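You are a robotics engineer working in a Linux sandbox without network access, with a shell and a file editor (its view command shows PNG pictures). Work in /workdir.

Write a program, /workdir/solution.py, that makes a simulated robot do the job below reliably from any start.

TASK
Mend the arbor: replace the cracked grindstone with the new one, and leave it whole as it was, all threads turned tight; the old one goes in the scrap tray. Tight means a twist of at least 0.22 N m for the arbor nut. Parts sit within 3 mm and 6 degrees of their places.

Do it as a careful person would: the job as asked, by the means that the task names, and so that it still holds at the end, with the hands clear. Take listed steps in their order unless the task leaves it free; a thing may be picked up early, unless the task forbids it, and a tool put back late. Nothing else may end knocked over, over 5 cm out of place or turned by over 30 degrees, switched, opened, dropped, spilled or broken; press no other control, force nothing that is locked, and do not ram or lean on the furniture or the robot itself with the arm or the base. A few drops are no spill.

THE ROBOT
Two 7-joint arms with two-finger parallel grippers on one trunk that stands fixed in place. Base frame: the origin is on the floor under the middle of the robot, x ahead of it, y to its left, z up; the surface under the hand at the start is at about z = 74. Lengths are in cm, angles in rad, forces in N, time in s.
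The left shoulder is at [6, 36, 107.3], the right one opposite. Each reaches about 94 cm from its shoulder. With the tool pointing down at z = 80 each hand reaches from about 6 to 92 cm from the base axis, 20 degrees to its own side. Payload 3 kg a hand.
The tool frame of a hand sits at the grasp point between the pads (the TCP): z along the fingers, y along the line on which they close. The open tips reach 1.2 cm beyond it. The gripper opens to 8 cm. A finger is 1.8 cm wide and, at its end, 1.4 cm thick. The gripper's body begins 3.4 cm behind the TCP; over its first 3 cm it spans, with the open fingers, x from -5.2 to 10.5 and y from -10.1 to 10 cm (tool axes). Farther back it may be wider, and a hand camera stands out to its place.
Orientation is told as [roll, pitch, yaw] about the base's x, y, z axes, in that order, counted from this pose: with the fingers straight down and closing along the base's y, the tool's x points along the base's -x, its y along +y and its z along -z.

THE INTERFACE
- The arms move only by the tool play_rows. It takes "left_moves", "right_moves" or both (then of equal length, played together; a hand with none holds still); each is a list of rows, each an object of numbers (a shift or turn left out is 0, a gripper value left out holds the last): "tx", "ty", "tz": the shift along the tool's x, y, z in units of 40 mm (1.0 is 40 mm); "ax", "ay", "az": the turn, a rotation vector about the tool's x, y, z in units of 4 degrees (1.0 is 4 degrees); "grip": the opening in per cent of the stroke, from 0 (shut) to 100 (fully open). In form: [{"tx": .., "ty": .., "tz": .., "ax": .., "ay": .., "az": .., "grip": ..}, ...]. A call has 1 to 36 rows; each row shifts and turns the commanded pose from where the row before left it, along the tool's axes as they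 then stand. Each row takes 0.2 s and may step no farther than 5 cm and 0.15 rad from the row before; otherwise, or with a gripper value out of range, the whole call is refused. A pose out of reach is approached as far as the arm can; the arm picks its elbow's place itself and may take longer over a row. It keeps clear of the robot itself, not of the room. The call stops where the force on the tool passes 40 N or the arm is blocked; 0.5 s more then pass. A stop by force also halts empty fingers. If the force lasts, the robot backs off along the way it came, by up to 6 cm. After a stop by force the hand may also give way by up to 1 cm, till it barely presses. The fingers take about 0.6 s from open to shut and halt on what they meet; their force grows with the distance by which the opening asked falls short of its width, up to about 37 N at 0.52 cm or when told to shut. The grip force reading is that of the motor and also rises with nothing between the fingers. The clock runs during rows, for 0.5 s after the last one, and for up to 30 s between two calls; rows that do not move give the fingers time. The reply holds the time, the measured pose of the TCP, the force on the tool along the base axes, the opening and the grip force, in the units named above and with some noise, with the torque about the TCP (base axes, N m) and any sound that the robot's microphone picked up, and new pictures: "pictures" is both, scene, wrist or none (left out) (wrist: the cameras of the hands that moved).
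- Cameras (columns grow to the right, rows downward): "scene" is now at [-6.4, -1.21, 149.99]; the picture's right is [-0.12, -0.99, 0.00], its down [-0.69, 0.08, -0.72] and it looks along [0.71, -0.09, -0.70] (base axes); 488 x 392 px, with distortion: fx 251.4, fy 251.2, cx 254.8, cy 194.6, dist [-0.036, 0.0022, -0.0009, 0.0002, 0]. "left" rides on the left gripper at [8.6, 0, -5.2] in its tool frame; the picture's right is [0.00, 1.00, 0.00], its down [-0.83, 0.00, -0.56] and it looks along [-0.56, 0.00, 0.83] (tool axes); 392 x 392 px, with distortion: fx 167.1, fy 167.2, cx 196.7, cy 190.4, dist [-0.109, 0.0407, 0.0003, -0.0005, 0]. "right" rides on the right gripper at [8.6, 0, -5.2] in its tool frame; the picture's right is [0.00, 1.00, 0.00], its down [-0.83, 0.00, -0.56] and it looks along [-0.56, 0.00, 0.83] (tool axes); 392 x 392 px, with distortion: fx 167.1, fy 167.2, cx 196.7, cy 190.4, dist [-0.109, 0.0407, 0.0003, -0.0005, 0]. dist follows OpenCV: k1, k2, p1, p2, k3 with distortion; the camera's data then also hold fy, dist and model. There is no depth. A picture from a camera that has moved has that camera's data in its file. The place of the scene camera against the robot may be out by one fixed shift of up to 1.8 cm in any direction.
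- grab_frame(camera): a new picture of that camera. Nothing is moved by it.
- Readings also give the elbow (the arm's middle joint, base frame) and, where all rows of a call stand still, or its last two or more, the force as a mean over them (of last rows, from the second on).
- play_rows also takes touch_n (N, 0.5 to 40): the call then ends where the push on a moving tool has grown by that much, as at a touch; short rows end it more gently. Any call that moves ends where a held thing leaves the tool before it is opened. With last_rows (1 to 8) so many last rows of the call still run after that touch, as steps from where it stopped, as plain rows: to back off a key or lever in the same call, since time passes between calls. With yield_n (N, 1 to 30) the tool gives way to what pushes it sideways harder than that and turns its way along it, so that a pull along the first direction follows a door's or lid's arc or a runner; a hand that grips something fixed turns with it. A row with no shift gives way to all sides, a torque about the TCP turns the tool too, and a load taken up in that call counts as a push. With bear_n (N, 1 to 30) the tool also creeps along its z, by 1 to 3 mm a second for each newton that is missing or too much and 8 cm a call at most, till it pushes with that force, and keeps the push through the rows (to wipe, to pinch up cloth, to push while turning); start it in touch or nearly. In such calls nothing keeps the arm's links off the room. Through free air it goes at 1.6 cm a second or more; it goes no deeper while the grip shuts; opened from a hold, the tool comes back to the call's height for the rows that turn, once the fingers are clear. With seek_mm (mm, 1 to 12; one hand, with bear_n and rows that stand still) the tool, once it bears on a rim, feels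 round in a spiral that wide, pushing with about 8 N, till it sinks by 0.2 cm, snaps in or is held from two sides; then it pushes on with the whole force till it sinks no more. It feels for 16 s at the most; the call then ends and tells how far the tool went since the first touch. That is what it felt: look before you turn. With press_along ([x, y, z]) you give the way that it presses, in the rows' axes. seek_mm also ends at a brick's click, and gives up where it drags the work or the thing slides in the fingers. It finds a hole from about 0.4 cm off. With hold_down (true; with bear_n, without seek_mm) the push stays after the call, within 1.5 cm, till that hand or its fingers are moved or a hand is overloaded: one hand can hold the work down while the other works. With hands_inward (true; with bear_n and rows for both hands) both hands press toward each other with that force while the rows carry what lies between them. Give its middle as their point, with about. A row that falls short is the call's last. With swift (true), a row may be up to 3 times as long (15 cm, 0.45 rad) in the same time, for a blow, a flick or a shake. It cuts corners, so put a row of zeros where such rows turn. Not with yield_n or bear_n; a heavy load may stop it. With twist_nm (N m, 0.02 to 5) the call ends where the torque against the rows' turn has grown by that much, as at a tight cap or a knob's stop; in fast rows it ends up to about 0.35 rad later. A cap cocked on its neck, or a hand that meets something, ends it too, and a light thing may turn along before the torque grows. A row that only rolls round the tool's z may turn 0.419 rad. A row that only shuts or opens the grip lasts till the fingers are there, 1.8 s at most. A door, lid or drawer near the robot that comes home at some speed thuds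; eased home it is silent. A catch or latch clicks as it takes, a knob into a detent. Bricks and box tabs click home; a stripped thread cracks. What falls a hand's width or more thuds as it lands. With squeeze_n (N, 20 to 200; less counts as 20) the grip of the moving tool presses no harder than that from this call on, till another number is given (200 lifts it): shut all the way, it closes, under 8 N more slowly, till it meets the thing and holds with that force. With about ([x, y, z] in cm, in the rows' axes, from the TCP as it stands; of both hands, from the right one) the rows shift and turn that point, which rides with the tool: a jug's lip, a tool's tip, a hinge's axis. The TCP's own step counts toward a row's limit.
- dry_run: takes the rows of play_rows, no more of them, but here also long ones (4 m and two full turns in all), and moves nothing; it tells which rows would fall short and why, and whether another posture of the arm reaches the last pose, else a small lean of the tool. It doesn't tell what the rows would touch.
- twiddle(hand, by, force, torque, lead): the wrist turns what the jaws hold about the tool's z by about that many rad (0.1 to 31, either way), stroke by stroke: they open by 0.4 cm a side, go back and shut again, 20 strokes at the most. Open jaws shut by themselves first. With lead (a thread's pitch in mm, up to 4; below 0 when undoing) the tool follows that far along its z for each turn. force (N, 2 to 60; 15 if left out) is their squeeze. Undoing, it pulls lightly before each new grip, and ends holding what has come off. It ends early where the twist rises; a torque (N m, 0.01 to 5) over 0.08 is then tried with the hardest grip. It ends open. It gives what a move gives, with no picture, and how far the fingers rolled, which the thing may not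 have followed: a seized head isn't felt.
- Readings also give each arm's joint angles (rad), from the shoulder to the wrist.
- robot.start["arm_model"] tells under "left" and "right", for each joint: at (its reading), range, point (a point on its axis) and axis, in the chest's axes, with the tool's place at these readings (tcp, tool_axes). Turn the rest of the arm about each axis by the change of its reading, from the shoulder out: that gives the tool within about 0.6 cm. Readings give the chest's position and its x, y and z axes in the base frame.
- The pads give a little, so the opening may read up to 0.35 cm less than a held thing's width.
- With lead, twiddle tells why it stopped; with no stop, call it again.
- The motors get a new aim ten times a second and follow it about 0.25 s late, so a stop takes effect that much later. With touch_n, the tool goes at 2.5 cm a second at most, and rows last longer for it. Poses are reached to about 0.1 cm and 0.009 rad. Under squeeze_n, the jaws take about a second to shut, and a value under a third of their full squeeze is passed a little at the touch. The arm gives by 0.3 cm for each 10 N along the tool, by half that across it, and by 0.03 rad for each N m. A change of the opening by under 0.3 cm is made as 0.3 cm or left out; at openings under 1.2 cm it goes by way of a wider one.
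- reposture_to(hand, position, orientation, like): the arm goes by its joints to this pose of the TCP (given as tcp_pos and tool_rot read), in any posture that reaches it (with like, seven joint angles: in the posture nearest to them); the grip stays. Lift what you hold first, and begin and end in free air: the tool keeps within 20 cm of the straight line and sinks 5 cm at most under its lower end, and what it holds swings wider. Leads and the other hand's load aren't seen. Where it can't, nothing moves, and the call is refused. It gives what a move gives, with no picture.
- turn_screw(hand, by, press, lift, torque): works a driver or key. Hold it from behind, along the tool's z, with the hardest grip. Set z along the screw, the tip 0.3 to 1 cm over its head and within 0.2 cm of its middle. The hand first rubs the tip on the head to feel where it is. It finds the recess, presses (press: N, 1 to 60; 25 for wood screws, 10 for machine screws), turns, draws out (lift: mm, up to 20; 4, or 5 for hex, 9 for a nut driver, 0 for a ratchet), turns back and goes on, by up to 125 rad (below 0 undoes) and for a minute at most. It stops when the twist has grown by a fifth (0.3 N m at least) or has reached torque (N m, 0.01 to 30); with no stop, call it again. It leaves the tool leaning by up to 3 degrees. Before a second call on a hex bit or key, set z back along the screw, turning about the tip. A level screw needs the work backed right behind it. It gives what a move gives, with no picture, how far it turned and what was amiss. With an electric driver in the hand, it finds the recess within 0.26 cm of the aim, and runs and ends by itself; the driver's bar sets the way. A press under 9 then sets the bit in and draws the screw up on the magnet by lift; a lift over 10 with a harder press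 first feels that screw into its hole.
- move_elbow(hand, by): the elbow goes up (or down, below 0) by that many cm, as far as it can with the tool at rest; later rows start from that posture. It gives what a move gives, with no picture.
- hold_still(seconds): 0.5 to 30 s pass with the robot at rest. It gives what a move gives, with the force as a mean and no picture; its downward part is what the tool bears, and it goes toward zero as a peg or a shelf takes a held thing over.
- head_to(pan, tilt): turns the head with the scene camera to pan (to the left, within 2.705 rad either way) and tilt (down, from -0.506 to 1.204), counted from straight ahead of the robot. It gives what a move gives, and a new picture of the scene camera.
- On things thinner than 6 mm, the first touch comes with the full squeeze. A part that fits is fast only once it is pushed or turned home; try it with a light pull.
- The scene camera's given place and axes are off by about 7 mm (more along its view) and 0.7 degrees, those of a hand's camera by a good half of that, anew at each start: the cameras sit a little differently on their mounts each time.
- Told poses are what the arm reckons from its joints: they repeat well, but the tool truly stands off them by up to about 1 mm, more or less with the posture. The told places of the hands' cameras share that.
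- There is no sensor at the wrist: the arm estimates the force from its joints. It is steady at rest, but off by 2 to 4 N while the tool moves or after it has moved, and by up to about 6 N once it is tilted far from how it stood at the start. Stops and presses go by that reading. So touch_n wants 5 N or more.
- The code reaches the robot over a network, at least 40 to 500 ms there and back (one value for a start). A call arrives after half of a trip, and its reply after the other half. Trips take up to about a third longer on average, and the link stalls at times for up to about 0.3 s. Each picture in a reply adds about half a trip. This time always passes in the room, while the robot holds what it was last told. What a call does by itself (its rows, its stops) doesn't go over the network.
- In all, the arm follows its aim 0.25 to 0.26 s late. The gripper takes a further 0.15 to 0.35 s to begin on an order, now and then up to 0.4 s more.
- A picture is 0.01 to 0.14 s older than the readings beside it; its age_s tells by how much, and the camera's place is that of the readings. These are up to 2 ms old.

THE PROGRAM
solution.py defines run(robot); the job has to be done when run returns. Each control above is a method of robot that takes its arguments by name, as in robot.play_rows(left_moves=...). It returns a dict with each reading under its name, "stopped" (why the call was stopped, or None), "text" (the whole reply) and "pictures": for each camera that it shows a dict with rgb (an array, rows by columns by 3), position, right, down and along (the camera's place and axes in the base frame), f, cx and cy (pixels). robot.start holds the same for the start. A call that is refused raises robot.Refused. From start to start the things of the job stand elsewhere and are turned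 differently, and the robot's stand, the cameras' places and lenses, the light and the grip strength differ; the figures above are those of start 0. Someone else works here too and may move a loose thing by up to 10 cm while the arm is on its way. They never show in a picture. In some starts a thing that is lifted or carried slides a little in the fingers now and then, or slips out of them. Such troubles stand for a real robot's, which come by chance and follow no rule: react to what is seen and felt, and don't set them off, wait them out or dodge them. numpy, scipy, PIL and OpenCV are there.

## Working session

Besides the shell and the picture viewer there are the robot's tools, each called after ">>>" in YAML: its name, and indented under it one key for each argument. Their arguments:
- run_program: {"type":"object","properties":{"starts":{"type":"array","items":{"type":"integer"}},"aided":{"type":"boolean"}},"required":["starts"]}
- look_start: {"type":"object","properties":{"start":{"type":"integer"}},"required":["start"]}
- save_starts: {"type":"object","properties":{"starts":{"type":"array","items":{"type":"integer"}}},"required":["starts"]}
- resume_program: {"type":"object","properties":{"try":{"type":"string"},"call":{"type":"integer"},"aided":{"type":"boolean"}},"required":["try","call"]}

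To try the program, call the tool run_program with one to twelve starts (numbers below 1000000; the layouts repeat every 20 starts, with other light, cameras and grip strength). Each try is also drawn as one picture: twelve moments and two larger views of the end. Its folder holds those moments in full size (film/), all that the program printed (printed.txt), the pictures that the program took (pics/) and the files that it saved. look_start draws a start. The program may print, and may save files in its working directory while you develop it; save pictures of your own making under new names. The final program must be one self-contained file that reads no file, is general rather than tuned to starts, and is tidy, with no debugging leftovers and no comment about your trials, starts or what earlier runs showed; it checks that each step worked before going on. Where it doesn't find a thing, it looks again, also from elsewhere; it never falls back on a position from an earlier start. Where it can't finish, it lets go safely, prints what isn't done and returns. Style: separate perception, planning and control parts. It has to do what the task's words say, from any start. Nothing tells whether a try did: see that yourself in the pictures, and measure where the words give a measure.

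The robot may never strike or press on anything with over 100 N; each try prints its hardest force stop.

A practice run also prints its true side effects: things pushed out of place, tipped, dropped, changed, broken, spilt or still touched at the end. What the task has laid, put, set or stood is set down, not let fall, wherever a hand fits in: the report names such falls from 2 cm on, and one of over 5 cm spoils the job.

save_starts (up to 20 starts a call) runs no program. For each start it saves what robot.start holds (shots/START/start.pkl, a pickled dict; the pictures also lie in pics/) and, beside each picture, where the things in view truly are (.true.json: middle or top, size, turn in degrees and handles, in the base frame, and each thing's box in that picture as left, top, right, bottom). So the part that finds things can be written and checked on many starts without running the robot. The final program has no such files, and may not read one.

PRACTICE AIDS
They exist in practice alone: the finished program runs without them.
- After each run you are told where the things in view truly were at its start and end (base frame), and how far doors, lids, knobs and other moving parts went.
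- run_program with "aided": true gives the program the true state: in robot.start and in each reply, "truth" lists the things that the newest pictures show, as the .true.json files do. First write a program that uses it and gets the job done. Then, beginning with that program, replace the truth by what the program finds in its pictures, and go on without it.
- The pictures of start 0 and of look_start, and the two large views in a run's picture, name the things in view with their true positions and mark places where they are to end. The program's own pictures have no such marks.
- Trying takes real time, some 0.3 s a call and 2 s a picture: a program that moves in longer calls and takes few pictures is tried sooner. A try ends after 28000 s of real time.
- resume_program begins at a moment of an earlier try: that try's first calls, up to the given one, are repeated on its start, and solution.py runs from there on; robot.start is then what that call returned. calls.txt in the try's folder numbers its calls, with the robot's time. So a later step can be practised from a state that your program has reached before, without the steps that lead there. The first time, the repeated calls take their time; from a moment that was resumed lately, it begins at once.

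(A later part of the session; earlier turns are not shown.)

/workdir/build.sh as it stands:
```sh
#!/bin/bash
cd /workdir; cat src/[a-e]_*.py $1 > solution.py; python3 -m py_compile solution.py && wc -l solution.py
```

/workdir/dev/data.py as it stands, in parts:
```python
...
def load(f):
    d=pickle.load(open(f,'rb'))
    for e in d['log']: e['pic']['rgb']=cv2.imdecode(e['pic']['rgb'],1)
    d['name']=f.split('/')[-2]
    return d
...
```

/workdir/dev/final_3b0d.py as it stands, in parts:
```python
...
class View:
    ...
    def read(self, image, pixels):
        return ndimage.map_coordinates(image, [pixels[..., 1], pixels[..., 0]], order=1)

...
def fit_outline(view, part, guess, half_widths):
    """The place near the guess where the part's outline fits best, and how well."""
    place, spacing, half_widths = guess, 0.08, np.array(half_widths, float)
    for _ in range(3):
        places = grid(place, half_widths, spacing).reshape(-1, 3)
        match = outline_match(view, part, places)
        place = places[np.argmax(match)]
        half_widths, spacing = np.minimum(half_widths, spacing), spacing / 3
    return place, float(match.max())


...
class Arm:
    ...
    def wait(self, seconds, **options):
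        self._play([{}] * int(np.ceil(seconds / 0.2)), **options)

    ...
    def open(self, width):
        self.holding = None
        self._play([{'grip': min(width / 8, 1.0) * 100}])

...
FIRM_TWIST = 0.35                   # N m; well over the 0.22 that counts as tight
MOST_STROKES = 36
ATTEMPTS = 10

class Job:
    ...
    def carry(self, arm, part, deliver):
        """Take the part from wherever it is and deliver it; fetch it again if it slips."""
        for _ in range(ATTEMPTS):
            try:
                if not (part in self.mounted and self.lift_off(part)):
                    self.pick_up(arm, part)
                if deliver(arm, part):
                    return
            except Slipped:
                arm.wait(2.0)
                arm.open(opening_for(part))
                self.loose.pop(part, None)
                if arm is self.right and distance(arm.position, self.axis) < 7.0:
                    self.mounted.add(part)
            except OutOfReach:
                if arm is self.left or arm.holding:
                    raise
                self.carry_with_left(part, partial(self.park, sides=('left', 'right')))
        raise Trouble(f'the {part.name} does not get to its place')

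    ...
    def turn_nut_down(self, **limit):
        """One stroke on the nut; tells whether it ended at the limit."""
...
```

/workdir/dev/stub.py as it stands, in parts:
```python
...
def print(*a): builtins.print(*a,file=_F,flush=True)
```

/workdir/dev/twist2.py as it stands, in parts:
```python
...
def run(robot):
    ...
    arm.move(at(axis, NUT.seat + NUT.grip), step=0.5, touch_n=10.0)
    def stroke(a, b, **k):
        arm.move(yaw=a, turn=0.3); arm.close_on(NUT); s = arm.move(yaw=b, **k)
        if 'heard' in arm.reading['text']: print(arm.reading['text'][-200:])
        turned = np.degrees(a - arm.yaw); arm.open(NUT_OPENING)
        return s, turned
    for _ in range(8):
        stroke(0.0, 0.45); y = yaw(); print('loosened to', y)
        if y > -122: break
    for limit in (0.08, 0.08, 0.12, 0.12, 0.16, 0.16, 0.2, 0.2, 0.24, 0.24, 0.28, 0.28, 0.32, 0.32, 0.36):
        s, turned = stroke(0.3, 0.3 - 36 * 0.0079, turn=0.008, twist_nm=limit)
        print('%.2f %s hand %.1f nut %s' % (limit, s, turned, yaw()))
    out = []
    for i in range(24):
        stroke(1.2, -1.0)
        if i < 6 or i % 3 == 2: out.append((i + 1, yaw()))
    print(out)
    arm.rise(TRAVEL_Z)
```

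>>> resume_program:
  try: "043_start108"
  call: 384
  aided: true

```text
start 108: the program ran to its end; ended at 1342 s after 198 calls; force stops 0; side effects: none; picture: runs/047_start108/film.png
truly, at the start (base frame, cm): new grindstone middle [60.2, -17.8, 75.2], turned -120.0 degrees; steel flange middle [76.5, -11.0, 83.8], turned -90.0 degrees; spacer sleeve middle [76.5, -11.0, 85.0], turned -90.0 degrees; arbor nut middle [76.5, -11.0, 86.4], turned -90.0 degrees; cracked grindstone middle [76.5, -11.0, 82.1], turned -90.0 degrees; arbor tray top [61.6, -4.3, 74.4], turned -98.0 degrees; polish bar middle [69.0, 28.5, 74.8], turned 3.0 degrees; scrap tray middle [61.6, -4.3, 75.5], turned -98.0 degrees; dressing stick middle [84.5, 28.5, 74.8], turned -4.0 degrees; leaflet middle [102.9, 1.2, 87.3], turned -70.0 degrees; brown mailer right inner wall middle [69.7, 40.6, 74.1], turned to 0.0 degrees (shut 90.0, open 0.0)
truly, at the end (base frame, cm): new grindstone middle [76.6, -10.9, 82.1], turned -160.0 degrees; steel flange middle [76.4, -11.0, 83.8], turned -91.0 degrees; spacer sleeve middle [76.6, -11.0, 85.0], turned -91.0 degrees; arbor nut middle [76.5, -11.0, 86.4], turned -145.0 degrees; cracked grindstone middle [61.7, -4.2, 75.6], turned -137.0 degrees; arbor tray top [61.6, -4.3, 74.4], turned -98.0 degrees; scrap tray middle [61.6, -4.3, 75.5], turned -98.0 degrees; leaflet middle [102.9, 1.2, 87.3], turned -70.0 degrees; brown mailer right front ear middle [60.3, 49.9, 74.1], turned to -0.0 degrees (shut 90.0, open 0.0); polish bar middle [69.0, 28.5, 74.8], turned 3.0 degrees; dressing stick middle [84.5, 28.5, 74.8], turned -4.0 degrees
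truly, parts that move: brown mailer right inner wall turns from 90 (shut) to 0 (open) degrees: 0 at the start, 0 to 0 on the way, 0 at the end; brown mailer right front ear turns from 90 (shut) to 0 (open) degrees: -0 at the start, -0 to -0 on the way, -0 at the end
yaw before -139.0
loosened to -118.0
0.08 True hand 0.0 nut -118.0
0.08 True hand 0.2 nut -119.0
0.12 True hand 4.8 nut -124.0
0.12 True hand 0.1 nut -124.0
0.16 True hand 0.2 nut -124.0
0.16 True hand 0.5 nut -124.0
0.20 True hand 1.0 nut -125.0
0.20 True hand 1.0 nut -126.0
0.24 True hand 11.1 nut -135.0
0.24 True hand -0.1 nut -136.0
0.28 True hand 0.0 nut -136.0
0.28 True hand 0.1 nut -136.0
0.32 True hand 0.3 nut -136.0
0.32 True hand 0.1 nut -136.0
0.36 True hand 0.4 nut -136.0
[(1, -138.0), (2, -138.0), (3, -139.0), (4, -139.0), (5, -140.0), (6, -140.0), (9, -141.0), (12, -142.0), (15, -143.0), (18, -144.0), (21, -144.0), (24, -145.0)]
```

```bash
cd /workdir; sed -i 's/if y > -122: break/if y > -125: break/; s/for i in range(24):/for i in range(30):/; s/    print(out)/    arm.close_on(NUT); print(out, arm.reading["right_grasp_force"]); arm.open(NUT_OPENING); print(stroke(0.3, -0.3, turn=0.03, twist_nm=0.35))/' dev/twist2.py; ./build.sh dev/twist2.py
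```

```text
1174 solution.py
```

>>> resume_program:
  try: "043_start109"
  call: 370
  aided: true

```text
start 109: the program ran to its end; ended at 1161 s after 232 calls; force stops 0; side effects: none; picture: runs/048_start109/film.png
truly, at the start (base frame, cm): new grindstone middle [40.2, -9.0, 75.2], turned 89.0 degrees; steel flange middle [46.5, -11.0, 83.8], turned -90.0 degrees; arbor nut middle [46.5, -11.0, 86.4], turned -90.0 degrees; cracked grindstone middle [46.5, -11.0, 82.1], turned -90.0 degrees; arbor tray top [37.0, 6.9, 74.4], turned -99.0 degrees; dressing stick middle [54.5, 28.5, 74.8], turned -4.0 degrees; leaflet middle [73.6, -5.3, 87.3], turned -107.0 degrees
truly, at the end (base frame, cm): new grindstone middle [46.4, -11.0, 82.1], turned 66.0 degrees; steel flange middle [46.5, -11.0, 83.8], turned -91.0 degrees; spacer sleeve middle [46.4, -11.0, 85.0], turned -92.0 degrees; arbor nut middle [46.5, -11.0, 86.4], turned -160.0 degrees; cracked grindstone middle [37.3, 7.0, 75.6], turned -61.0 degrees; arbor tray top [37.0, 6.9, 74.4], turned -99.0 degrees; scrap tray middle [37.0, 6.9, 75.5], turned -99.0 degrees; leaflet middle [73.6, -5.3, 87.3], turned -107.0 degrees; brown mailer right inner wall middle [39.7, 40.6, 74.1], turned to 0.0 degrees (shut 90.0, open 0.0); polish bar middle [39.0, 28.5, 74.8], turned 3.0 degrees; brown mailer right wall top middle [39.7, 44.5, 74.1], turned to 0.0 degrees (shut 90.0, open 0.0); brown mailer right outer wall middle [39.7, 48.5, 74.1], turned to -0.0 degrees (shut 90.0, open 0.0); dressing stick middle [54.5, 28.5, 74.8], turned -4.0 degrees; brown mailer right back ear middle [49.1, 49.9, 74.1], turned to 0.0 degrees (shut 90.0, open 0.0); brown mailer right front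 ear middle [30.3, 49.9, 74.1], turned to -0.0 degrees (shut 90.0, open 0.0); brown mailer right lid wing middle [58.7, 50.6, 74.1], turned to 0.0 degrees (shut 90.0, open 0.0)
truly, parts that move: brown mailer right inner wall turns from 90 (shut) to 0 (open) degrees: 0 at the start, 0 to 0 on the way, 0 at the end; brown mailer right wall top turns from 90 (shut) to 0 (open) degrees: 0 at the start, 0 to 0 on the way, 0 at the end; brown mailer right back ear turns from 90 (shut) to 0 (open) degrees: 0 at the start, 0 to 0 on the way, 0 at the end; brown mailer right lid wing turns from 90 (shut) to 0 (open) degrees: 0 at the start, 0 to 0 on the way, 0 at the end; brown mailer right outer wall turns from 90 (shut) to 0 (open) degrees: -0 at the start, -0 to -0 on the way, -0 at the end; brown mailer right front ear turns from 90 (shut) to 0 (open) degrees: -0 at the start, -0 to -0 on the way, -0 at the end; brown mailer back wall turns from 90 (shut) to 0 (open) degrees: -0 at the start, -0 to -0 on the way, -0 at the end
yaw before -148.0
loosened to -133.0
loosened to -107.0
0.08 False hand 16.3 nut -123.0
0.08 True hand 5.4 nut -129.0
0.12 True hand 0.0 nut -129.0
0.12 True hand 0.1 nut -129.0
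0.16 True hand 6.4 nut -135.0
0.16 True hand 0.0 nut -135.0
0.20 True hand 0.3 nut -135.0
0.20 True hand 0.0 nut -136.0
0.24 True hand 5.5 nut -141.0
0.24 True hand 0.8 nut -141.0
0.28 True hand 0.2 nut -141.0
0.28 True hand 0.2 nut -141.0
0.32 True hand 0.3 nut -141.0
0.32 True hand 0.3 nut -141.0
0.36 True hand 5.3 nut -143.0
[(1, -147.0), (2, -148.0), (3, -149.0), (4, -149.0), (5, -150.0), (6, -151.0), (9, -152.0), (12, -153.0), (15, -155.0), (18, -156.0), (21, -157.0), (24, -158.0), (27, -159.0), (30, -160.0)] 42.6
(True, np.float64(-2.4064227395494595))
```

```bash
cd /workdir; python3 - <<'E'
p='src/e_job.py'; s=open(p).read()
s=s.replace("MOST_STROKES = 36\n","FINISHING_STROKES = 10\nMOST_STROKES = 36\n")
s=s.replace("""                for _ in range(3):
                    self.turn_nut_down()""","""                for _ in range(FINISHING_STROKES):
                    self.turn_nut_down()""")
s=s.replace("""            except Slipped:
                arm.wait(2.0)""","""            except Slipped:
                print(f'The {part.name} slipped from the fingers and is fetched again.')
                arm.wait(2.0)""")
open(p,'w').write(s)
E
./build.sh; diff solution.py dev/final_3b0d.py; md5sum solution.py; grep -c "dev" solution.py
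```

```text
1140 solution.py
726d725
< FINISHING_STROKES = 10
873d871
<                 print(f'The {part.name} slipped from the fingers and is fetched again.')
1107c1105
<                 for _ in range(FINISHING_STROKES):
---
>                 for _ in range(3):
26dbe17c853245952921fe44d820fe66  solution.py
0
```

>>> run_program:
  starts: [110,111,112,113,114,115,116,117,118,119]
  aided: false

```text
start 110: the program ran to its end; ended at 837 s after 400 calls; force stops 0; side effects: none; picture: runs/049_start110/film.png
truly, at the start (base frame, cm): new grindstone middle [70.7, -23.3, 75.2], turned 148.0 degrees; steel flange middle [66.5, -11.0, 83.8], turned -90.0 degrees; spacer sleeve middle [66.5, -11.0, 85.0], turned -90.0 degrees; arbor nut middle [66.5, -11.0, 86.4], turned -90.0 degrees; cracked grindstone middle [66.5, -11.0, 82.1], turned -90.0 degrees; arbor tray top [59.5, 11.1, 74.4], turned -107.0 degrees; scrap tray middle [59.5, 11.1, 75.5], turned -107.0 degrees; polish bar middle [59.0, 28.5, 74.8], turned 3.0 degrees; dressing stick middle [74.5, 28.5, 74.8], turned -4.0 degrees
truly, at the end (base frame, cm): new grindstone middle [66.5, -11.0, 82.1], turned 159.0 degrees; steel flange middle [66.4, -11.0, 83.8], turned -85.0 degrees; spacer sleeve middle [66.6, -11.0, 85.0], turned -91.0 degrees; arbor nut middle [66.5, -11.0, 86.4], turned -148.0 degrees; cracked grindstone middle [59.4, 11.2, 75.6], turned -67.0 degrees; arbor tray top [59.5, 11.1, 74.4], turned -107.0 degrees; brown mailer right front ear middle [50.3, 49.9, 74.1], turned to -0.0 degrees (shut 90.0, open 0.0); brown mailer right inner wall middle [59.7, 40.6, 74.1], turned to 0.0 degrees (shut 90.0, open 0.0); polish bar middle [59.0, 28.5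, 74.8], turned 3.0 degrees; brown mailer right wall top middle [59.7, 44.5, 74.1], turned to 0.0 degrees (shut 90.0, open 0.0); brown mailer right outer wall middle [59.7, 48.5, 74.1], turned to -0.0 degrees (shut 90.0, open 0.0); brown mailer front wall middle [50.2, 62.0, 74.1], turned to -0.0 degrees (shut 90.0, open 0.0)
truly, parts that move: brown mailer right inner wall turns from 90 (shut) to 0 (open) degrees: 0 at the start, 0 to 0 on the way, 0 at the end; brown mailer right wall top turns from 90 (shut) to 0 (open) degrees: 0 at the start, 0 to 0 on the way, 0 at the end; brown mailer right front ear turns from 90 (shut) to 0 (open) degrees: -0 at the start, -0 to -0 on the way, -0 at the end; brown mailer right outer wall turns from 90 (shut) to 0 (open) degrees: -0 at the start, -0 to -0 on the way, -0 at the end; brown mailer front wall turns from 90 (shut) to 0 (open) degrees: -0 at the start, -0 to -0 on the way, -0 at the end; brown mailer right back ear turns from 90 (shut) to 0 (open) degrees: 0 at the start, 0 to 0 on the way, 0 at the end
The arbor is mended.

start 111: the program ran to its end; ended at 790 s after 420 calls; force stops 0; side effects: none; picture: runs/049_start111/film.png
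truly, at the start (base frame, cm): new grindstone middle [44.1, -32.2, 75.2], turned 71.0 degrees; steel flange middle [46.5, -11.0, 83.8], turned -90.0 degrees; arbor nut middle [46.5, -11.0, 86.4], turned -90.0 degrees; cracked grindstone middle [46.5, -11.0, 82.1], turned -90.0 degrees; arbor tray top [41.7, 10.4, 74.4], turned -60.0 degrees; leaflet middle [64.5, -8.2, 87.3], turned -93.0 degrees; scrap tray middle [41.7, 10.4, 75.5], turned -60.0 degrees; dressing stick middle [54.5, 28.5, 74.8], turned -4.0 degrees
truly, at the end (base frame, cm): new grindstone middle [46.6, -10.9, 82.1], turned 71.0 degrees; steel flange middle [46.6, -11.0, 83.8], turned -90.0 degrees; arbor nut middle [46.5, -11.0, 86.4], turned -136.0 degrees; cracked grindstone middle [41.9, 10.8, 75.6], turned -102.0 degrees; arbor tray top [41.7, 10.4, 74.4], turned -60.0 degrees; brown mailer right inner wall middle [39.7, 40.6, 74.1], turned to 0.0 degrees (shut 90.0, open 0.0); brown mailer right wall top middle [39.7, 44.5, 74.1], turned to 0.0 degrees (shut 90.0, open 0.0); polish bar middle [39.0, 28.5, 74.8], turned 3.0 degrees; brown mailer right outer wall middle [39.7, 48.5, 74.1], turned to -0.0 degrees (shut 90.0, open 0.0); leaflet middle [64.5, -8.2, 87.3], turned -93.0 degrees; brown mailer right back ear middle [49.1, 49.9, 74.1], turned to 0.0 degrees (shut 90.0, open 0.0); dressing stick middle [54.5, 28.5, 74.8], turned -4.0 degrees; brown mailer right front ear middle [30.3, 49.9, 74.1], turned to -0.0 degrees (shut 90.0, open 0.0); brown mailer right lid wing middle [58.7, 50.6, 74.1], turned to 0.0 degrees (shut 90.0, open 0.0); brown mailer middle [39.7, 62.0, 74.1], turned -90.0 degrees; brown mailer back wall middle [49.3, 62.0, 74.1], turned to -0.0 degrees (shut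 90.0, open 0.0)
truly, parts that move: brown mailer right inner wall turns from 90 (shut) to 0 (open) degrees: 0 at the start, 0 to 0 on the way, 0 at the end; brown mailer right wall top turns from 90 (shut) to 0 (open) degrees: 0 at the start, 0 to 0 on the way, 0 at the end; brown mailer right outer wall turns from 90 (shut) to 0 (open) degrees: -0 at the start, -0 to -0 on the way, -0 at the end; brown mailer right back ear turns from 90 (shut) to 0 (open) degrees: 0 at the start, 0 to 0 on the way, 0 at the end; brown mailer right front ear turns from 90 (shut) to 0 (open) degrees: -0 at the start, -0 to -0 on the way, -0 at the end; brown mailer right lid wing turns from 90 (shut) to 0 (open) degrees: 0 at the start, 0 to 0 on the way, 0 at the end; brown mailer back wall turns from 90 (shut) to 0 (open) degrees: -0 at the start, -0 to -0 on the way, -0 at the end
The arbor nut slipped from the fingers and is fetched again.
The arbor is mended.

start 112: the program ran to its end; ended at 764 s after 396 calls; force stops 0; side effects: none; picture: runs/049_start112/film.png
truly, at the start (base frame, cm): new grindstone middle [81.4, -30.1, 75.2], turned 130.0 degrees; steel flange middle [71.5, -11.0, 83.8], turned -90.0 degrees; spacer sleeve middle [71.5, -11.0, 85.0], turned -90.0 degrees; arbor nut middle [71.5, -11.0, 86.4], turned -90.0 degrees; cracked grindstone middle [71.5, -11.0, 82.1], turned -90.0 degrees; arbor tray top [61.6, 6.2, 74.4], turned -72.0 degrees; polish bar middle [64.0, 28.5, 74.8], turned 3.0 degrees; scrap tray middle [61.6, 6.2, 75.5], turned -72.0 degrees; dressing stick middle [79.5, 28.5, 74.8], turned -4.0 degrees; brown mailer right inner wall middle [64.7, 40.6, 74.1], turned to 0.0 degrees (shut 90.0, open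 0.0)
truly, at the end (base frame, cm): new grindstone middle [71.6, -11.0, 82.1], turned 129.0 degrees; steel flange middle [71.5, -11.0, 83.8], turned -90.0 degrees; spacer sleeve middle [71.6, -11.0, 85.0], turned -91.0 degrees; arbor nut middle [71.5, -11.0, 86.4], turned -147.0 degrees; cracked grindstone middle [61.6, 6.4, 75.6], turned -113.0 degrees; arbor tray top [61.6, 6.2, 74.4], turned -72.0 degrees; brown mailer right front ear middle [55.3, 49.9, 74.1], turned to -0.0 degrees (shut 90.0, open 0.0); brown mailer right inner wall middle [64.7, 40.6, 74.1], turned to 0.0 degrees (shut 90.0, open 0.0); polish bar middle [64.0, 28.5, 74.8], turned 3.0 degrees; brown mailer right wall top middle [64.7, 44.5, 74.1], turned to 0.0 degrees (shut 90.0, open 0.0); brown mailer right outer wall middle [64.7, 48.5, 74.1], turned to -0.0 degrees (shut 90.0, open 0.0)
truly, parts that move: brown mailer right inner wall turns from 90 (shut) to 0 (open) degrees: 0 at the start, 0 to 0 on the way, 0 at the end; brown mailer right wall top turns from 90 (shut) to 0 (open) degrees: 0 at the start, 0 to 0 on the way, 0 at the end; brown mailer right front ear turns from 90 (shut) to 0 (open) degrees: -0 at the start, -0 to -0 on the way, -0 at the end; brown mailer right outer wall turns from 90 (shut) to 0 (open) degrees: -0 at the start, -0 to -0 on the way, -0 at the end
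The arbor is mended.

start 113: the program ran to its end; ended at 1099 s after 465 calls; force stops 0; side effects: none; picture: runs/049_start113/film.png
truly, at the start (base frame, cm): new grindstone middle [74.1, -27.6, 75.2], turned -179.0 degrees; steel flange middle [76.5, -11.0, 83.8], turned -90.0 degrees; arbor nut middle [76.5, -11.0, 86.4], turned -90.0 degrees; cracked grindstone middle [76.5, -11.0, 82.1], turned -90.0 degrees; arbor tray top [81.2, 10.5, 74.4], turned -112.0 degrees
truly, at the end (base frame, cm): new grindstone middle [76.5, -11.0, 82.1], turned -179.0 degrees; steel flange middle [76.6, -11.0, 83.8], turned -91.0 degrees; arbor nut middle [76.5, -11.0, 86.4], turned -153.0 degrees; cracked grindstone middle [81.2, 11.0, 75.6], turned -78.0 degrees; arbor tray top [81.2, 10.5, 74.4], turned -112.0 degrees; brown mailer right front ear middle [60.3, 49.9, 74.1], turned to -0.0 degrees (shut 90.0, open 0.0)
truly, parts that move: brown mailer right front ear turns from 90 (shut) to 0 (open) degrees: -0 at the start, -0 to -0 on the way, -0 at the end; brown mailer right inner wall turns from 90 (shut) to 0 (open) degrees: 0 at the start, 0 to 0 on the way, 0 at the end; brown mailer right wall top turns from 90 (shut) to 0 (open) degrees: 0 at the start, 0 to 0 on the way, 0 at the end; brown mailer right outer wall turns from 90 (shut) to 0 (open) degrees: -0 at the start, -0 to -0 on the way, -0 at the end; brown mailer right back ear turns from 90 (shut) to 0 (open) degrees: 0 at the start, 0 to 0 on the way, 0 at the end; brown mailer right lid wing turns from 90 (shut) to 0 (open) degrees: 0 at the start, 0 to 0 on the way, 0 at the end
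The arbor is mended.

start 114: the program ran to its end; ended at 446 s after 209 calls; force stops 1, the hardest at 59 N; side effects: none; picture: runs/049_start114/film.png
truly, at the start (base frame, cm): new grindstone middle [47.3, -13.4, 75.2], turned -152.0 degrees; steel flange middle [56.5, -16.0, 83.8], turned -90.0 degrees; spacer sleeve middle [56.5, -16.0, 85.0], turned -90.0 degrees; arbor nut middle [56.5, -16.0, 86.4], turned -90.0 degrees; cracked grindstone middle [56.5, -16.0, 82.1], turned -90.0 degrees; arbor tray top [47.3, 1.4, 74.4], turned -76.0 degrees; dressing stick middle [64.5, 23.5, 74.8], turned -4.0 degrees; polish bar middle [49.0, 23.5, 74.8], turned 3.0 degrees; leaflet middle [83.7, -4.9, 87.3], turned -103.0 degrees; scrap tray middle [47.3, 1.4, 75.5], turned -76.0 degrees; brown mailer right inner wall middle [49.7, 35.6, 74.1], turned to 0.0 degrees (shut 90.0, open 0.0); brown mailer right wall top middle [49.7, 39.5, 74.1], turned to 0.0 degrees (shut 90.0, open 0.0); brown mailer right back ear middle [59.1, 44.9, 74.1], turned to 0.0 degrees (shut 90.0, open 0.0); brown mailer right outer wall middle [49.7, 43.5, 74.1], turned to -0.0 degrees (shut 90.0, open 0.0); brown mailer right lid wing middle [68.7, 45.6, 74.1], turned to 0.0 degrees (shut 90.0, open 0.0)
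truly, at the end (base frame, cm): new grindstone middle [47.3, -13.4, 75.2], turned -152.0 degrees; steel flange middle [56.5, -16.0, 83.9], turned -90.0 degrees; spacer sleeve middle [38.1, -55.2, 75.1], turned -111.0 degrees; arbor nut middle [56.5, -31.5, 74.7], turned -65.0 degrees; cracked grindstone middle [56.5, -16.0, 82.2], turned -90.0 degrees; arbor tray top [47.3, 1.4, 74.4], turned -76.0 degrees; scrap tray middle [47.3, 1.4, 75.5], turned -76.0 degrees
truly, parts that move: brown mailer right inner wall turns from 90 (shut) to 0 (open) degrees: 0 at the start, 0 to 0 on the way, 0 at the end; brown mailer right wall top turns from 90 (shut) to 0 (open) degrees: 0 at the start, 0 to 0 on the way, 0 at the end; brown mailer right back ear turns from 90 (shut) to 0 (open) degrees: 0 at the start, 0 to 0 on the way, 0 at the end; brown mailer right outer wall turns from 90 (shut) to 0 (open) degrees: -0 at the start, -0 to -0 on the way, -0 at the end; brown mailer right lid wing turns from 90 (shut) to 0 (open) degrees: 0 at the start, 0 to 0 on the way, 0 at the end; brown mailer right front ear turns from 90 (shut) to 0 (open) degrees: -0 at the start, -0 to -0 on the way, -0 at the end; brown mailer front wall turns from 90 (shut) to 0 (open) degrees: -0 at the start, -0 to -0 on the way, -0 at the end; brown mailer back wall turns from 90 (shut) to 0 (open) degrees: -0 at the start, -0 to -0 on the way, -0 at the end
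The spacer sleeve slipped from the fingers and is fetched again.
Stopped: the left arm met something on its way. Not done: take off the spacer sleeve; take off the steel flange; lay the cracked grindstone in the scrap tray; put on the new grindstone; put on the steel flange; put on the spacer sleeve; put on the arbor nut and turn it tight; see that the cracked grindstone is still in the scrap tray; take the hands away.

start 115: the program ran to its end; ended at 826 s after 422 calls; force stops 0; side effects: none; picture: runs/049_start115/film.png
truly, at the start (base frame, cm): new grindstone middle [78.0, -26.4, 75.2], turned 161.0 degrees; steel flange middle [71.5, -21.0, 83.8], turned -90.0 degrees; spacer sleeve middle [71.5, -21.0, 85.0], turned -90.0 degrees; arbor nut middle [71.5, -21.0, 86.4], turned -90.0 degrees; cracked grindstone middle [71.5, -21.0, 82.1], turned -90.0 degrees; arbor tray top [69.9, 1.9, 74.4], turned -80.0 degrees; polish bar middle [64.0, 18.5, 74.8], turned 3.0 degrees; scrap tray middle [69.9, 1.9, 75.5], turned -80.0 degrees; brown mailer right inner wall middle [64.8, 30.6, 74.1], turned to 0.0 degrees (shut 90.0, open 0.0); brown mailer right wall top middle [64.8, 34.5, 74.1], turned to 0.0 degrees (shut 90.0, open 0.0); dressing stick middle [79.5, 18.5, 74.8], turned -4.0 degrees; brown mailer right front ear middle [55.3, 39.9, 74.1], turned to -0.0 degrees (shut 90.0, open 0.0); brown mailer right outer wall middle [64.8, 38.5, 74.1], turned to -0.0 degrees (shut 90.0, open 0.0)
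truly, at the end (base frame, cm): new grindstone middle [71.6, -21.0, 82.1], turned 167.0 degrees; steel flange middle [71.5, -21.0, 83.8], turned -90.0 degrees; spacer sleeve middle [71.6, -21.0, 85.0], turned -91.0 degrees; arbor nut middle [71.5, -21.0, 86.4], turned -150.0 degrees; cracked grindstone middle [70.2, 1.8, 75.6], turned -119.0 degrees; arbor tray top [69.9, 1.9, 74.4], turned -80.0 degrees; brown mailer right front ear middle [55.3, 39.9, 74.1], turned to -0.0 degrees (shut 90.0, open 0.0); brown mailer front wall middle [55.2, 52.0, 74.1], turned to -0.0 degrees (shut 90.0, open 0.0); brown mailer right outer wall middle [64.8, 38.5, 74.1], turned to -0.0 degrees (shut 90.0, open 0.0); brown mailer right wall top middle [64.8, 34.5, 74.1], turned to 0.0 degrees (shut 90.0, open 0.0); brown mailer right inner wall middle [64.8, 30.6, 74.1], turned to 0.0 degrees (shut 90.0, open 0.0); brown mailer middle [64.8, 52.0, 74.1], turned -90.0 degrees
truly, parts that move: brown mailer right inner wall turns from 90 (shut) to 0 (open) degrees: 0 at the start, 0 to 0 on the way, 0 at the end; brown mailer right wall top turns from 90 (shut) to 0 (open) degrees: 0 at the start, 0 to 0 on the way, 0 at the end; brown mailer right front ear turns from 90 (shut) to 0 (open) degrees: -0 at the start, -0 to -0 on the way, -0 at the end; brown mailer right outer wall turns from 90 (shut) to 0 (open) degrees: -0 at the start, -0 to -0 on the way, -0 at the end; brown mailer front wall turns from 90 (shut) to 0 (open) degrees: -0 at the start, -0 to -0 on the way, -0 at the end; brown mailer right back ear turns from 90 (shut) to 0 (open) degrees: 0 at the start, 0 to 0 on the way, 0 at the end
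The steel flange slipped from the fingers and is fetched again.
The arbor nut slipped from the fingers and is fetched again.
The arbor is mended.

start 116: the program ran to its end; ended at 797 s after 408 calls; force stops 0; side effects: none; picture: runs/049_start116/film.png
truly, at the start (base frame, cm): new grindstone middle [60.2, -22.6, 75.2], turned -78.0 degrees; steel flange middle [66.5, -11.0, 83.8], turned -90.0 degrees; spacer sleeve middle [66.5, -11.0, 85.0], turned -90.0 degrees; arbor nut middle [66.5, -11.0, 86.4], turned -90.0 degrees; cracked grindstone middle [66.5, -11.0, 82.1], turned -90.0 degrees; arbor tray top [67.2, 7.0, 74.4], turned -98.0 degrees; polish bar middle [59.0, 28.5, 74.8], turned 3.0 degrees; dressing stick middle [74.5, 28.5, 74.8], turned -4.0 degrees; scrap tray middle [67.2, 7.0, 75.5], turned -98.0 degrees; brown mailer right inner wall middle [59.7, 40.6, 74.1], turned to 0.0 degrees (shut 90.0, open 0.0); brown mailer right wall top middle [59.7, 44.5, 74.1], turned to 0.0 degrees (shut 90.0, open 0.0); brown mailer right outer wall middle [59.7, 48.5, 74.1], turned to -0.0 degrees (shut 90.0, open 0.0); brown mailer right back ear middle [69.1, 49.9, 74.1], turned to 0.0 degrees (shut 90.0, open 0.0)
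truly, at the end (base frame, cm): new grindstone middle [66.5, -11.0, 82.1], turned -79.0 degrees; steel flange middle [66.6, -11.0, 83.8], turned -66.0 degrees; spacer sleeve middle [66.6, -11.0, 85.0], turned -91.0 degrees; arbor nut middle [66.5, -11.0, 86.4], turned -149.0 degrees; cracked grindstone middle [67.3, 7.3, 75.6], turned -56.0 degrees; arbor tray top [67.2, 7.0, 74.4], turned -98.0 degrees; brown mailer right front ear middle [50.3, 49.9, 74.1], turned to -0.0 degrees (shut 90.0, open 0.0); brown mailer right inner wall middle [59.7, 40.6, 74.1], turned to 0.0 degrees (shut 90.0, open 0.0); polish bar middle [59.0, 28.5, 74.8], turned 3.0 degrees; brown mailer right wall top middle [59.7, 44.5, 74.1], turned to 0.0 degrees (shut 90.0, open 0.0); brown mailer right outer wall middle [59.7, 48.5, 74.1], turned to -0.0 degrees (shut 90.0, open 0.0); brown mailer front wall middle [50.2, 62.0, 74.1], turned to -0.0 degrees (shut 90.0, open 0.0)
truly, parts that move: brown mailer right inner wall turns from 90 (shut) to 0 (open) degrees: 0 at the start, 0 to 0 on the way, 0 at the end; brown mailer right wall top turns from 90 (shut) to 0 (open) degrees: 0 at the start, 0 to 0 on the way, 0 at the end; brown mailer right outer wall turns from 90 (shut) to 0 (open) degrees: -0 at the start, -0 to -0 on the way, -0 at the end; brown mailer right back ear turns from 90 (shut) to 0 (open) degrees: 0 at the start, 0 to 0 on the way, 0 at the end; brown mailer right front ear turns from 90 (shut) to 0 (open) degrees: -0 at the start, -0 to -0 on the way, -0 at the end; brown mailer front wall turns from 90 (shut) to 0 (open) degrees: -0 at the start, -0 to -0 on the way, -0 at the end
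The arbor is mended.

start 117: the program ran to its end; ended at 831 s after 389 calls; force stops 0; side effects: none; picture: runs/049_start117/film.png
truly, at the start (base frame, cm): new grindstone middle [31.8, -10.1, 75.2], turned 116.0 degrees; steel flange middle [46.5, -11.0, 83.8], turned -90.0 degrees; spacer sleeve middle [46.5, -11.0, 85.0], turned -90.0 degrees; arbor nut middle [46.5, -11.0, 86.4], turned -90.0 degrees; cracked grindstone middle [46.5, -11.0, 82.1], turned -90.0 degrees; arbor tray top [37.5, 11.1, 74.4], turned -120.0 degrees; dressing stick middle [54.5, 28.5, 74.8], turned -4.0 degrees; leaflet middle [71.3, -2.4, 87.3], turned -72.0 degrees; polish bar middle [39.0, 28.5, 74.8], turned 3.0 degrees; scrap tray middle [37.5, 11.1, 75.5], turned -120.0 degrees
truly, at the end (base frame, cm): new grindstone middle [46.6, -10.9, 82.1], turned 116.0 degrees; steel flange middle [46.4, -11.0, 83.8], turned -90.0 degrees; spacer sleeve middle [46.5, -11.0, 85.0], turned -91.0 degrees; arbor nut middle [46.5, -11.0, 86.4], turned -145.0 degrees; cracked grindstone middle [37.6, 11.1, 75.6], turned -79.0 degrees; arbor tray top [37.5, 11.1, 74.4], turned -120.0 degrees; brown mailer right inner wall middle [39.7, 40.6, 74.1], turned to 0.0 degrees (shut 90.0, open 0.0); brown mailer right wall top middle [39.7, 44.5, 74.1], turned to 0.0 degrees (shut 90.0, open 0.0); polish bar middle [39.0, 28.5, 74.8], turned 3.0 degrees; brown mailer right outer wall middle [39.7, 48.5, 74.1], turned to -0.0 degrees (shut 90.0, open 0.0); brown mailer right back ear middle [49.1, 49.9, 74.1], turned to 0.0 degrees (shut 90.0, open 0.0); dressing stick middle [54.5, 28.5, 74.8], turned -4.0 degrees; brown mailer right front ear middle [30.3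, 49.9, 74.1], turned to -0.0 degrees (shut 90.0, open 0.0); brown mailer right lid wing middle [58.7, 50.6, 74.1], turned to 0.0 degrees (shut 90.0, open 0.0); brown mailer middle [39.7, 62.0, 74.1], turned -90.0 degrees; brown mailer back wall middle [49.3, 62.0, 74.1], turned to -0.0 degrees (shut 90.0, open 0.0)
truly, parts that move: brown mailer right inner wall turns from 90 (shut) to 0 (open) degrees: 0 at the start, 0 to 0 on the way, 0 at the end; brown mailer right wall top turns from 90 (shut) to 0 (open) degrees: 0 at the start, 0 to 0 on the way, 0 at the end; brown mailer right outer wall turns from 90 (shut) to 0 (open) degrees: -0 at the start, -0 to -0 on the way, -0 at the end; brown mailer right back ear turns from 90 (shut) to 0 (open) degrees: 0 at the start, 0 to 0 on the way, 0 at the end; brown mailer right front ear turns from 90 (shut) to 0 (open) degrees: -0 at the start, -0 to -0 on the way, -0 at the end; brown mailer right lid wing turns from 90 (shut) to 0 (open) degrees: 0 at the start, 0 to 0 on the way, 0 at the end; brown mailer back wall turns from 90 (shut) to 0 (open) degrees: -0 at the start, -0 to -0 on the way, -0 at the end
The arbor is mended.

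start 118: the program ran to its end; ended at 833 s after 394 calls; force stops 0; side effects: none; picture: runs/049_start118/film.png
truly, at the start (base frame, cm): new grindstone middle [57.7, -43.9, 75.2], turned 91.0 degrees; steel flange middle [56.5, -16.0, 83.8], turned -90.0 degrees; arbor nut middle [56.5, -16.0, 86.4], turned -90.0 degrees; cracked grindstone middle [56.5, -16.0, 82.1], turned -90.0 degrees; arbor tray top [53.8, 5.5, 74.4], turned -63.0 degrees; scrap tray middle [53.8, 5.5, 75.5], turned -63.0 degrees; polish bar middle [49.0, 23.5, 74.8], turned 3.0 degrees
truly, at the end (base frame, cm): new grindstone middle [56.6, -16.0, 82.1], turned 91.0 degrees; steel flange middle [56.6, -16.0, 83.8], turned -90.0 degrees; arbor nut middle [56.5, -16.0, 86.4], turned -147.0 degrees; cracked grindstone middle [54.0, 5.6, 75.6], turned -101.0 degrees; arbor tray top [53.8, 5.5, 74.4], turned -63.0 degrees; brown mailer right front ear middle [40.3, 44.9, 74.1], turned to -0.0 degrees (shut 90.0, open 0.0); brown mailer right wall top middle [49.7, 39.5, 74.1], turned to 0.0 degrees (shut 90.0, open 0.0); brown mailer right inner wall middle [49.7, 35.6, 74.1], turned to 0.0 degrees (shut 90.0, open 0.0); brown mailer right outer wall middle [49.7, 43.5, 74.1], turned to -0.0 degrees (shut 90.0, open 0.0); polish bar middle [49.0, 23.5, 74.8], turned 3.0 degrees; brown mailer right back ear middle [59.1, 44.9, 74.1], turned to 0.0 degrees (shut 90.0, open 0.0); brown mailer front wall middle [40.2, 57.0, 74.1], turned to -0.0 degrees (shut 90.0, open 0.0); brown mailer middle [49.7, 57.0, 74.1], turned -90.0 degrees; brown mailer back wall middle [59.3, 57.0, 74.1], turned to -0.0 degrees (shut 90.0, open 0.0); dressing stick middle [64.5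, 23.5, 74.8], turned -4.0 degrees
truly, parts that move: brown mailer right inner wall turns from 90 (shut) to 0 (open) degrees: 0 at the start, 0 to 0 on the way, 0 at the end; brown mailer right wall top turns from 90 (shut) to 0 (open) degrees: 0 at the start, 0 to 0 on the way, 0 at the end; brown mailer right front ear turns from 90 (shut) to 0 (open) degrees: -0 at the start, -0 to -0 on the way, -0 at the end; brown mailer right outer wall turns from 90 (shut) to 0 (open) degrees: -0 at the start, -0 to -0 on the way, -0 at the end; brown mailer right back ear turns from 90 (shut) to 0 (open) degrees: 0 at the start, 0 to 0 on the way, 0 at the end; brown mailer front wall turns from 90 (shut) to 0 (open) degrees: -0 at the start, -0 to -0 on the way, -0 at the end; brown mailer back wall turns from 90 (shut) to 0 (open) degrees: -0 at the start, -0 to -0 on the way, -0 at the end
The arbor is mended.

start 119: the program ran to its end; ended at 828 s after 442 calls; force stops 0; side effects: none; picture: runs/049_start119/film.png
truly, at the start (base frame, cm): new grindstone middle [62.5, -23.4, 75.2], turned -42.0 degrees; steel flange middle [66.5, -11.0, 83.8], turned -90.0 degrees; spacer sleeve middle [66.5, -11.0, 85.0], turned -90.0 degrees; arbor nut middle [66.5, -11.0, 86.4], turned -90.0 degrees; cracked grindstone middle [66.5, -11.0, 82.1], turned -90.0 degrees; arbor tray top [60.8, 3.8, 74.4], turned -58.0 degrees; polish bar middle [59.0, 28.5, 74.8], turned 3.0 degrees; scrap tray middle [60.8, 3.8, 75.5], turned -58.0 degrees
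truly, at the end (base frame, cm): new grindstone middle [66.5, -11.0, 82.1], turned -55.0 degrees; steel flange middle [66.5, -11.0, 83.8], turned -92.0 degrees; spacer sleeve middle [66.6, -10.9, 85.0], turned -91.0 degrees; arbor nut middle [66.5, -11.0, 86.4], turned -146.0 degrees; cracked grindstone middle [60.9, 3.9, 75.6], turned -91.0 degrees; arbor tray top [60.8, 3.8, 74.4], turned -58.0 degrees; brown mailer right front ear middle [50.3, 49.9, 74.1], turned to -0.0 degrees (shut 90.0, open 0.0); brown mailer right inner wall middle [59.7, 40.6, 74.1], turned to 0.0 degrees (shut 90.0, open 0.0); polish bar middle [59.0, 28.5, 74.8], turned 3.0 degrees; brown mailer right wall top middle [59.7, 44.5, 74.1], turned to 0.0 degrees (shut 90.0, open 0.0); brown mailer right outer wall middle [59.7, 48.5, 74.1], turned to -0.0 degrees (shut 90.0, open 0.0); brown mailer front wall middle [50.2, 62.0, 74.1], turned to -0.0 degrees (shut 90.0, open 0.0)
truly, parts that move: brown mailer right inner wall turns from 90 (shut) to 0 (open) degrees: 0 at the start, 0 to 0 on the way, 0 at the end; brown mailer right wall top turns from 90 (shut) to 0 (open) degrees: 0 at the start, 0 to 0 on the way, 0 at the end; brown mailer right front ear turns from 90 (shut) to 0 (open) degrees: -0 at the start, -0 to -0 on the way, -0 at the end; brown mailer right outer wall turns from 90 (shut) to 0 (open) degrees: -0 at the start, -0 to -0 on the way, -0 at the end; brown mailer front wall turns from 90 (shut) to 0 (open) degrees: -0 at the start, -0 to -0 on the way, -0 at the end
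The steel flange slipped from the fingers and is fetched again.
The cracked grindstone slipped from the fingers and is fetched again.
The arbor is mended.
```

View /workdir/runs/049_start114/film.png

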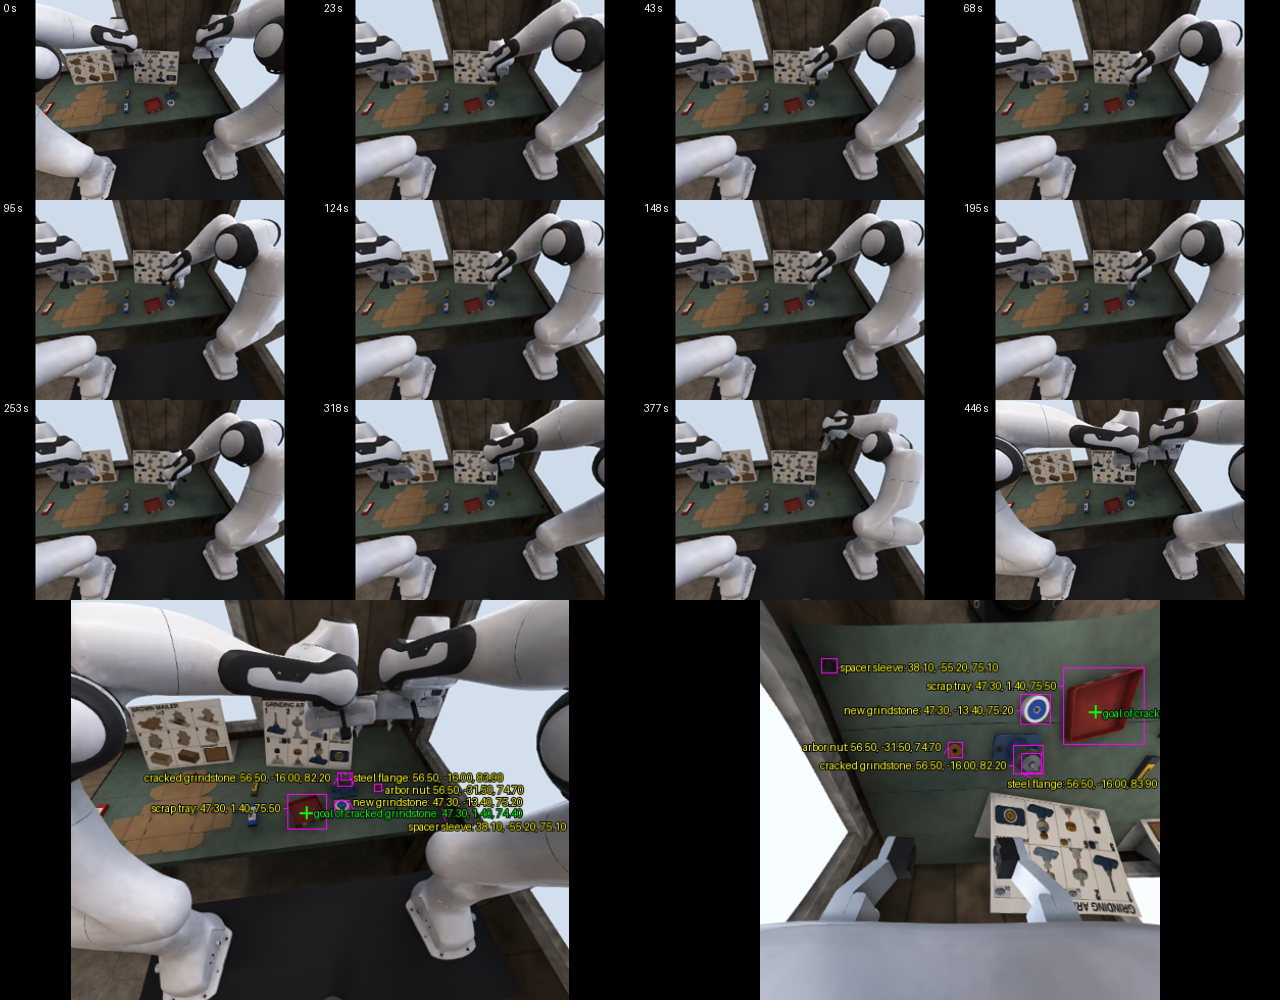

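```bash
cd /workdir; cp solution.py dev/final_26db.py; ls runs/049_start114/pics/*.png | xargs -n1 basename | tr '\n' ' '; python3 - <<'E'
import json,glob
for f in sorted(glob.glob('/workdir/runs/049_start114/pics/*.json')):
    d=json.load(open(f)); print(f[-16:], [round(x,1) for x in d['position']], [round(x,2) for x in d['along']])
E
tail -60 runs/049_start114/calls.txt | tr '\n' ';'
```

```text
000_left.png 000_right.png 000_scene.png 014_right.png 015_right.png 017_right.png 020_right.png 023_right.png 025_right.png 028_right.png 030_right.png 035_right.png 037_right.png 040_right.png 150_right.png 157_right.png 176_right.png 179_right.png 182_right.png 184_right.png 191_right.png 194_right.png 197_right.png 199_right.png 209_right.png 216_right.png 220_right.png 226_right.png 228_right.png 230_right.png 233_right.png 235_right.png 242_left.png cs/000_left.json [53.7, 14.0, 110.1] [0.56, 0.0, -0.83]
s/000_right.json [49.0, -39.3, 110.6] [0.56, 0.0, -0.83]
s/000_scene.json [-7.2, -1.3, 148.9] [0.63, -0.09, -0.77]
s/014_right.json [43.2, -16.1, 110.1] [0.56, 0.0, -0.83]
s/015_right.json [43.2, -16.1, 110.1] [0.56, 0.0, -0.83]
s/017_right.json [46.8, -16.6, 100.2] [0.56, 0.0, -0.83]
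s/020_right.json [50.8, -9.2, 96.2] [0.3, -0.47, -0.83]
s/023_right.json [52.3, -24.7, 96.3] [0.21, 0.52, -0.83]
s/025_right.json [42.8, -16.6, 96.7] [0.56, 0.0, -0.83]
s/028_right.json [49.8, -16.6, 100.3] [0.56, -0.0, -0.83]
s/030_right.json [46.8, -16.6, 96.2] [0.56, -0.0, -0.83]
s/035_right.json [45.8, -34.1, 110.1] [0.56, 0.0, -0.83]
s/037_right.json [39.8, -16.1, 110.2] [0.56, 0.0, -0.83]
s/040_right.json [45.8, -2.1, 110.2] [0.56, -0.0, -0.83]
s/150_right.json [47.7, -31.7, 96.0] [0.56, 0.01, -0.83]
s/157_right.json [47.7, -31.6, 85.5] [0.56, -0.0, -0.83]
s/176_right.json [47.7, -16.1, 96.2] [0.56, 0.0, -0.83]
s/179_right.json [45.7, -34.0, 110.1] [0.56, 0.0, -0.83]
s/182_right.json [39.7, -16.1, 110.1] [0.56, 0.0, -0.83]
s/184_right.json [45.8, -2.1, 110.0] [0.56, 0.0, -0.83]
s/191_right.json [76.3, -40.6, 96.2] [0.46, 0.32, -0.83]
s/194_right.json [69.3, -33.8, 96.2] [0.49, 0.27, -0.83]
s/197_right.json [74.6, -40.3, 96.2] [0.56, 0.0, -0.83]
s/199_right.json [73.2, -40.7, 96.2] [0.56, 0.0, -0.83]
s/209_right.json [79.4, -37.5, 92.1] [0.31, 0.79, -0.52]
s/216_right.json [45.9, -34.2, 110.1] [0.56, 0.0, -0.83]
s/220_right.json [39.7, -16.0, 110.1] [0.56, -0.0, -0.83]
s/226_right.json [59.4, 10.3, 96.1] [0.56, 0.0, -0.83]
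s/228_right.json [62.0, 6.5, 96.1] [0.56, 0.0, -0.83]
s/230_right.json [61.0, 8.0, 96.1] [0.56, 0.0, -0.83]
s/233_right.json [57.4, 11.2, 96.1] [0.55, 0.11, -0.83]
s/235_right.json [57.6, 11.1, 96.1] [0.55, 0.11, -0.83]
cs/242_left.json [33.4, 37.9, 115.3] [0.56, 0.0, -0.83]
150 322.9 s play_rows;151 325.8 s play_rows;152 328.2 s play_rows;153 330.7 s play_rows;154 333.2 s play_rows;155 335.1 s play_rows;156 336.1 s play_rows;157 337.5 s play_rows;158 339.4 s play_rows;159 340.5 s play_rows;160 343.0 s play_rows;161 344.9 s play_rows;162 346.0 s play_rows;163 347.3 s play_rows;164 348.4 s play_rows;165 355.6 s play_rows;166 357.9 s play_rows;167 359.5 s play_rows;168 365.2 s play_rows;169 367.4 s play_rows;170 368.9 s play_rows;171 370.4 s play_rows;172 372.7 s play_rows;173 373.7 s play_rows;174 376.5 s play_rows;175 377.6 s play_rows;176 380.0 s play_rows;177 382.3 s play_rows;178 385.4 s play_rows;179 386.5 s play_rows;180 389.6 s play_rows;181 391.8 s reposture_to;182 392.9 s play_rows;183 394.0 s play_rows;184 397.0 s play_rows;185 399.5 s play_rows;186 400.6 s play_rows;187 402.5 s play_rows;188 403.5 s play_rows;189 405.3 s play_rows;190 406.3 s play_rows;191 407.8 s play_rows;192 408.8 s play_rows;193 410.4 s play_rows;194 412.0 s play_rows;195 413.1 s play_rows;196 414.4 s play_rows;197 415.5 s play_rows;198 423.3 s play_rows;199 425.8 s play_rows;200 428.3 s play_rows;201 430.8 s play_rows;202 432.1 s play_rows;203 433.1 s play_rows;204 436.3 s play_rows;205 439.2 s play_rows;206 440.8 s reposture_to;207 441.8 s play_rows;208 444.6 s play_rows;209 446.1 s play_rows;
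```

```bash
cd /workdir; python3 - <<'E'
from PIL import Image, ImageDraw
ns=['035','176','179','182','184','191','197','209','216','220','226','230']
W=392; im=Image.new('RGB',(W*4,W*3))
for i,n in enumerate(ns):
    p=Image.open(f'runs/049_start114/pics/{n}_right.png').convert('RGB'); ImageDraw.Draw(p).text((5,5),n,fill=(255,255,0)); im.paste(p,(i%4*W,i//4*W))
im.save('view/s114.png')
E
./build.sh dev/trace.py
```

```text
1228 solution.py
```

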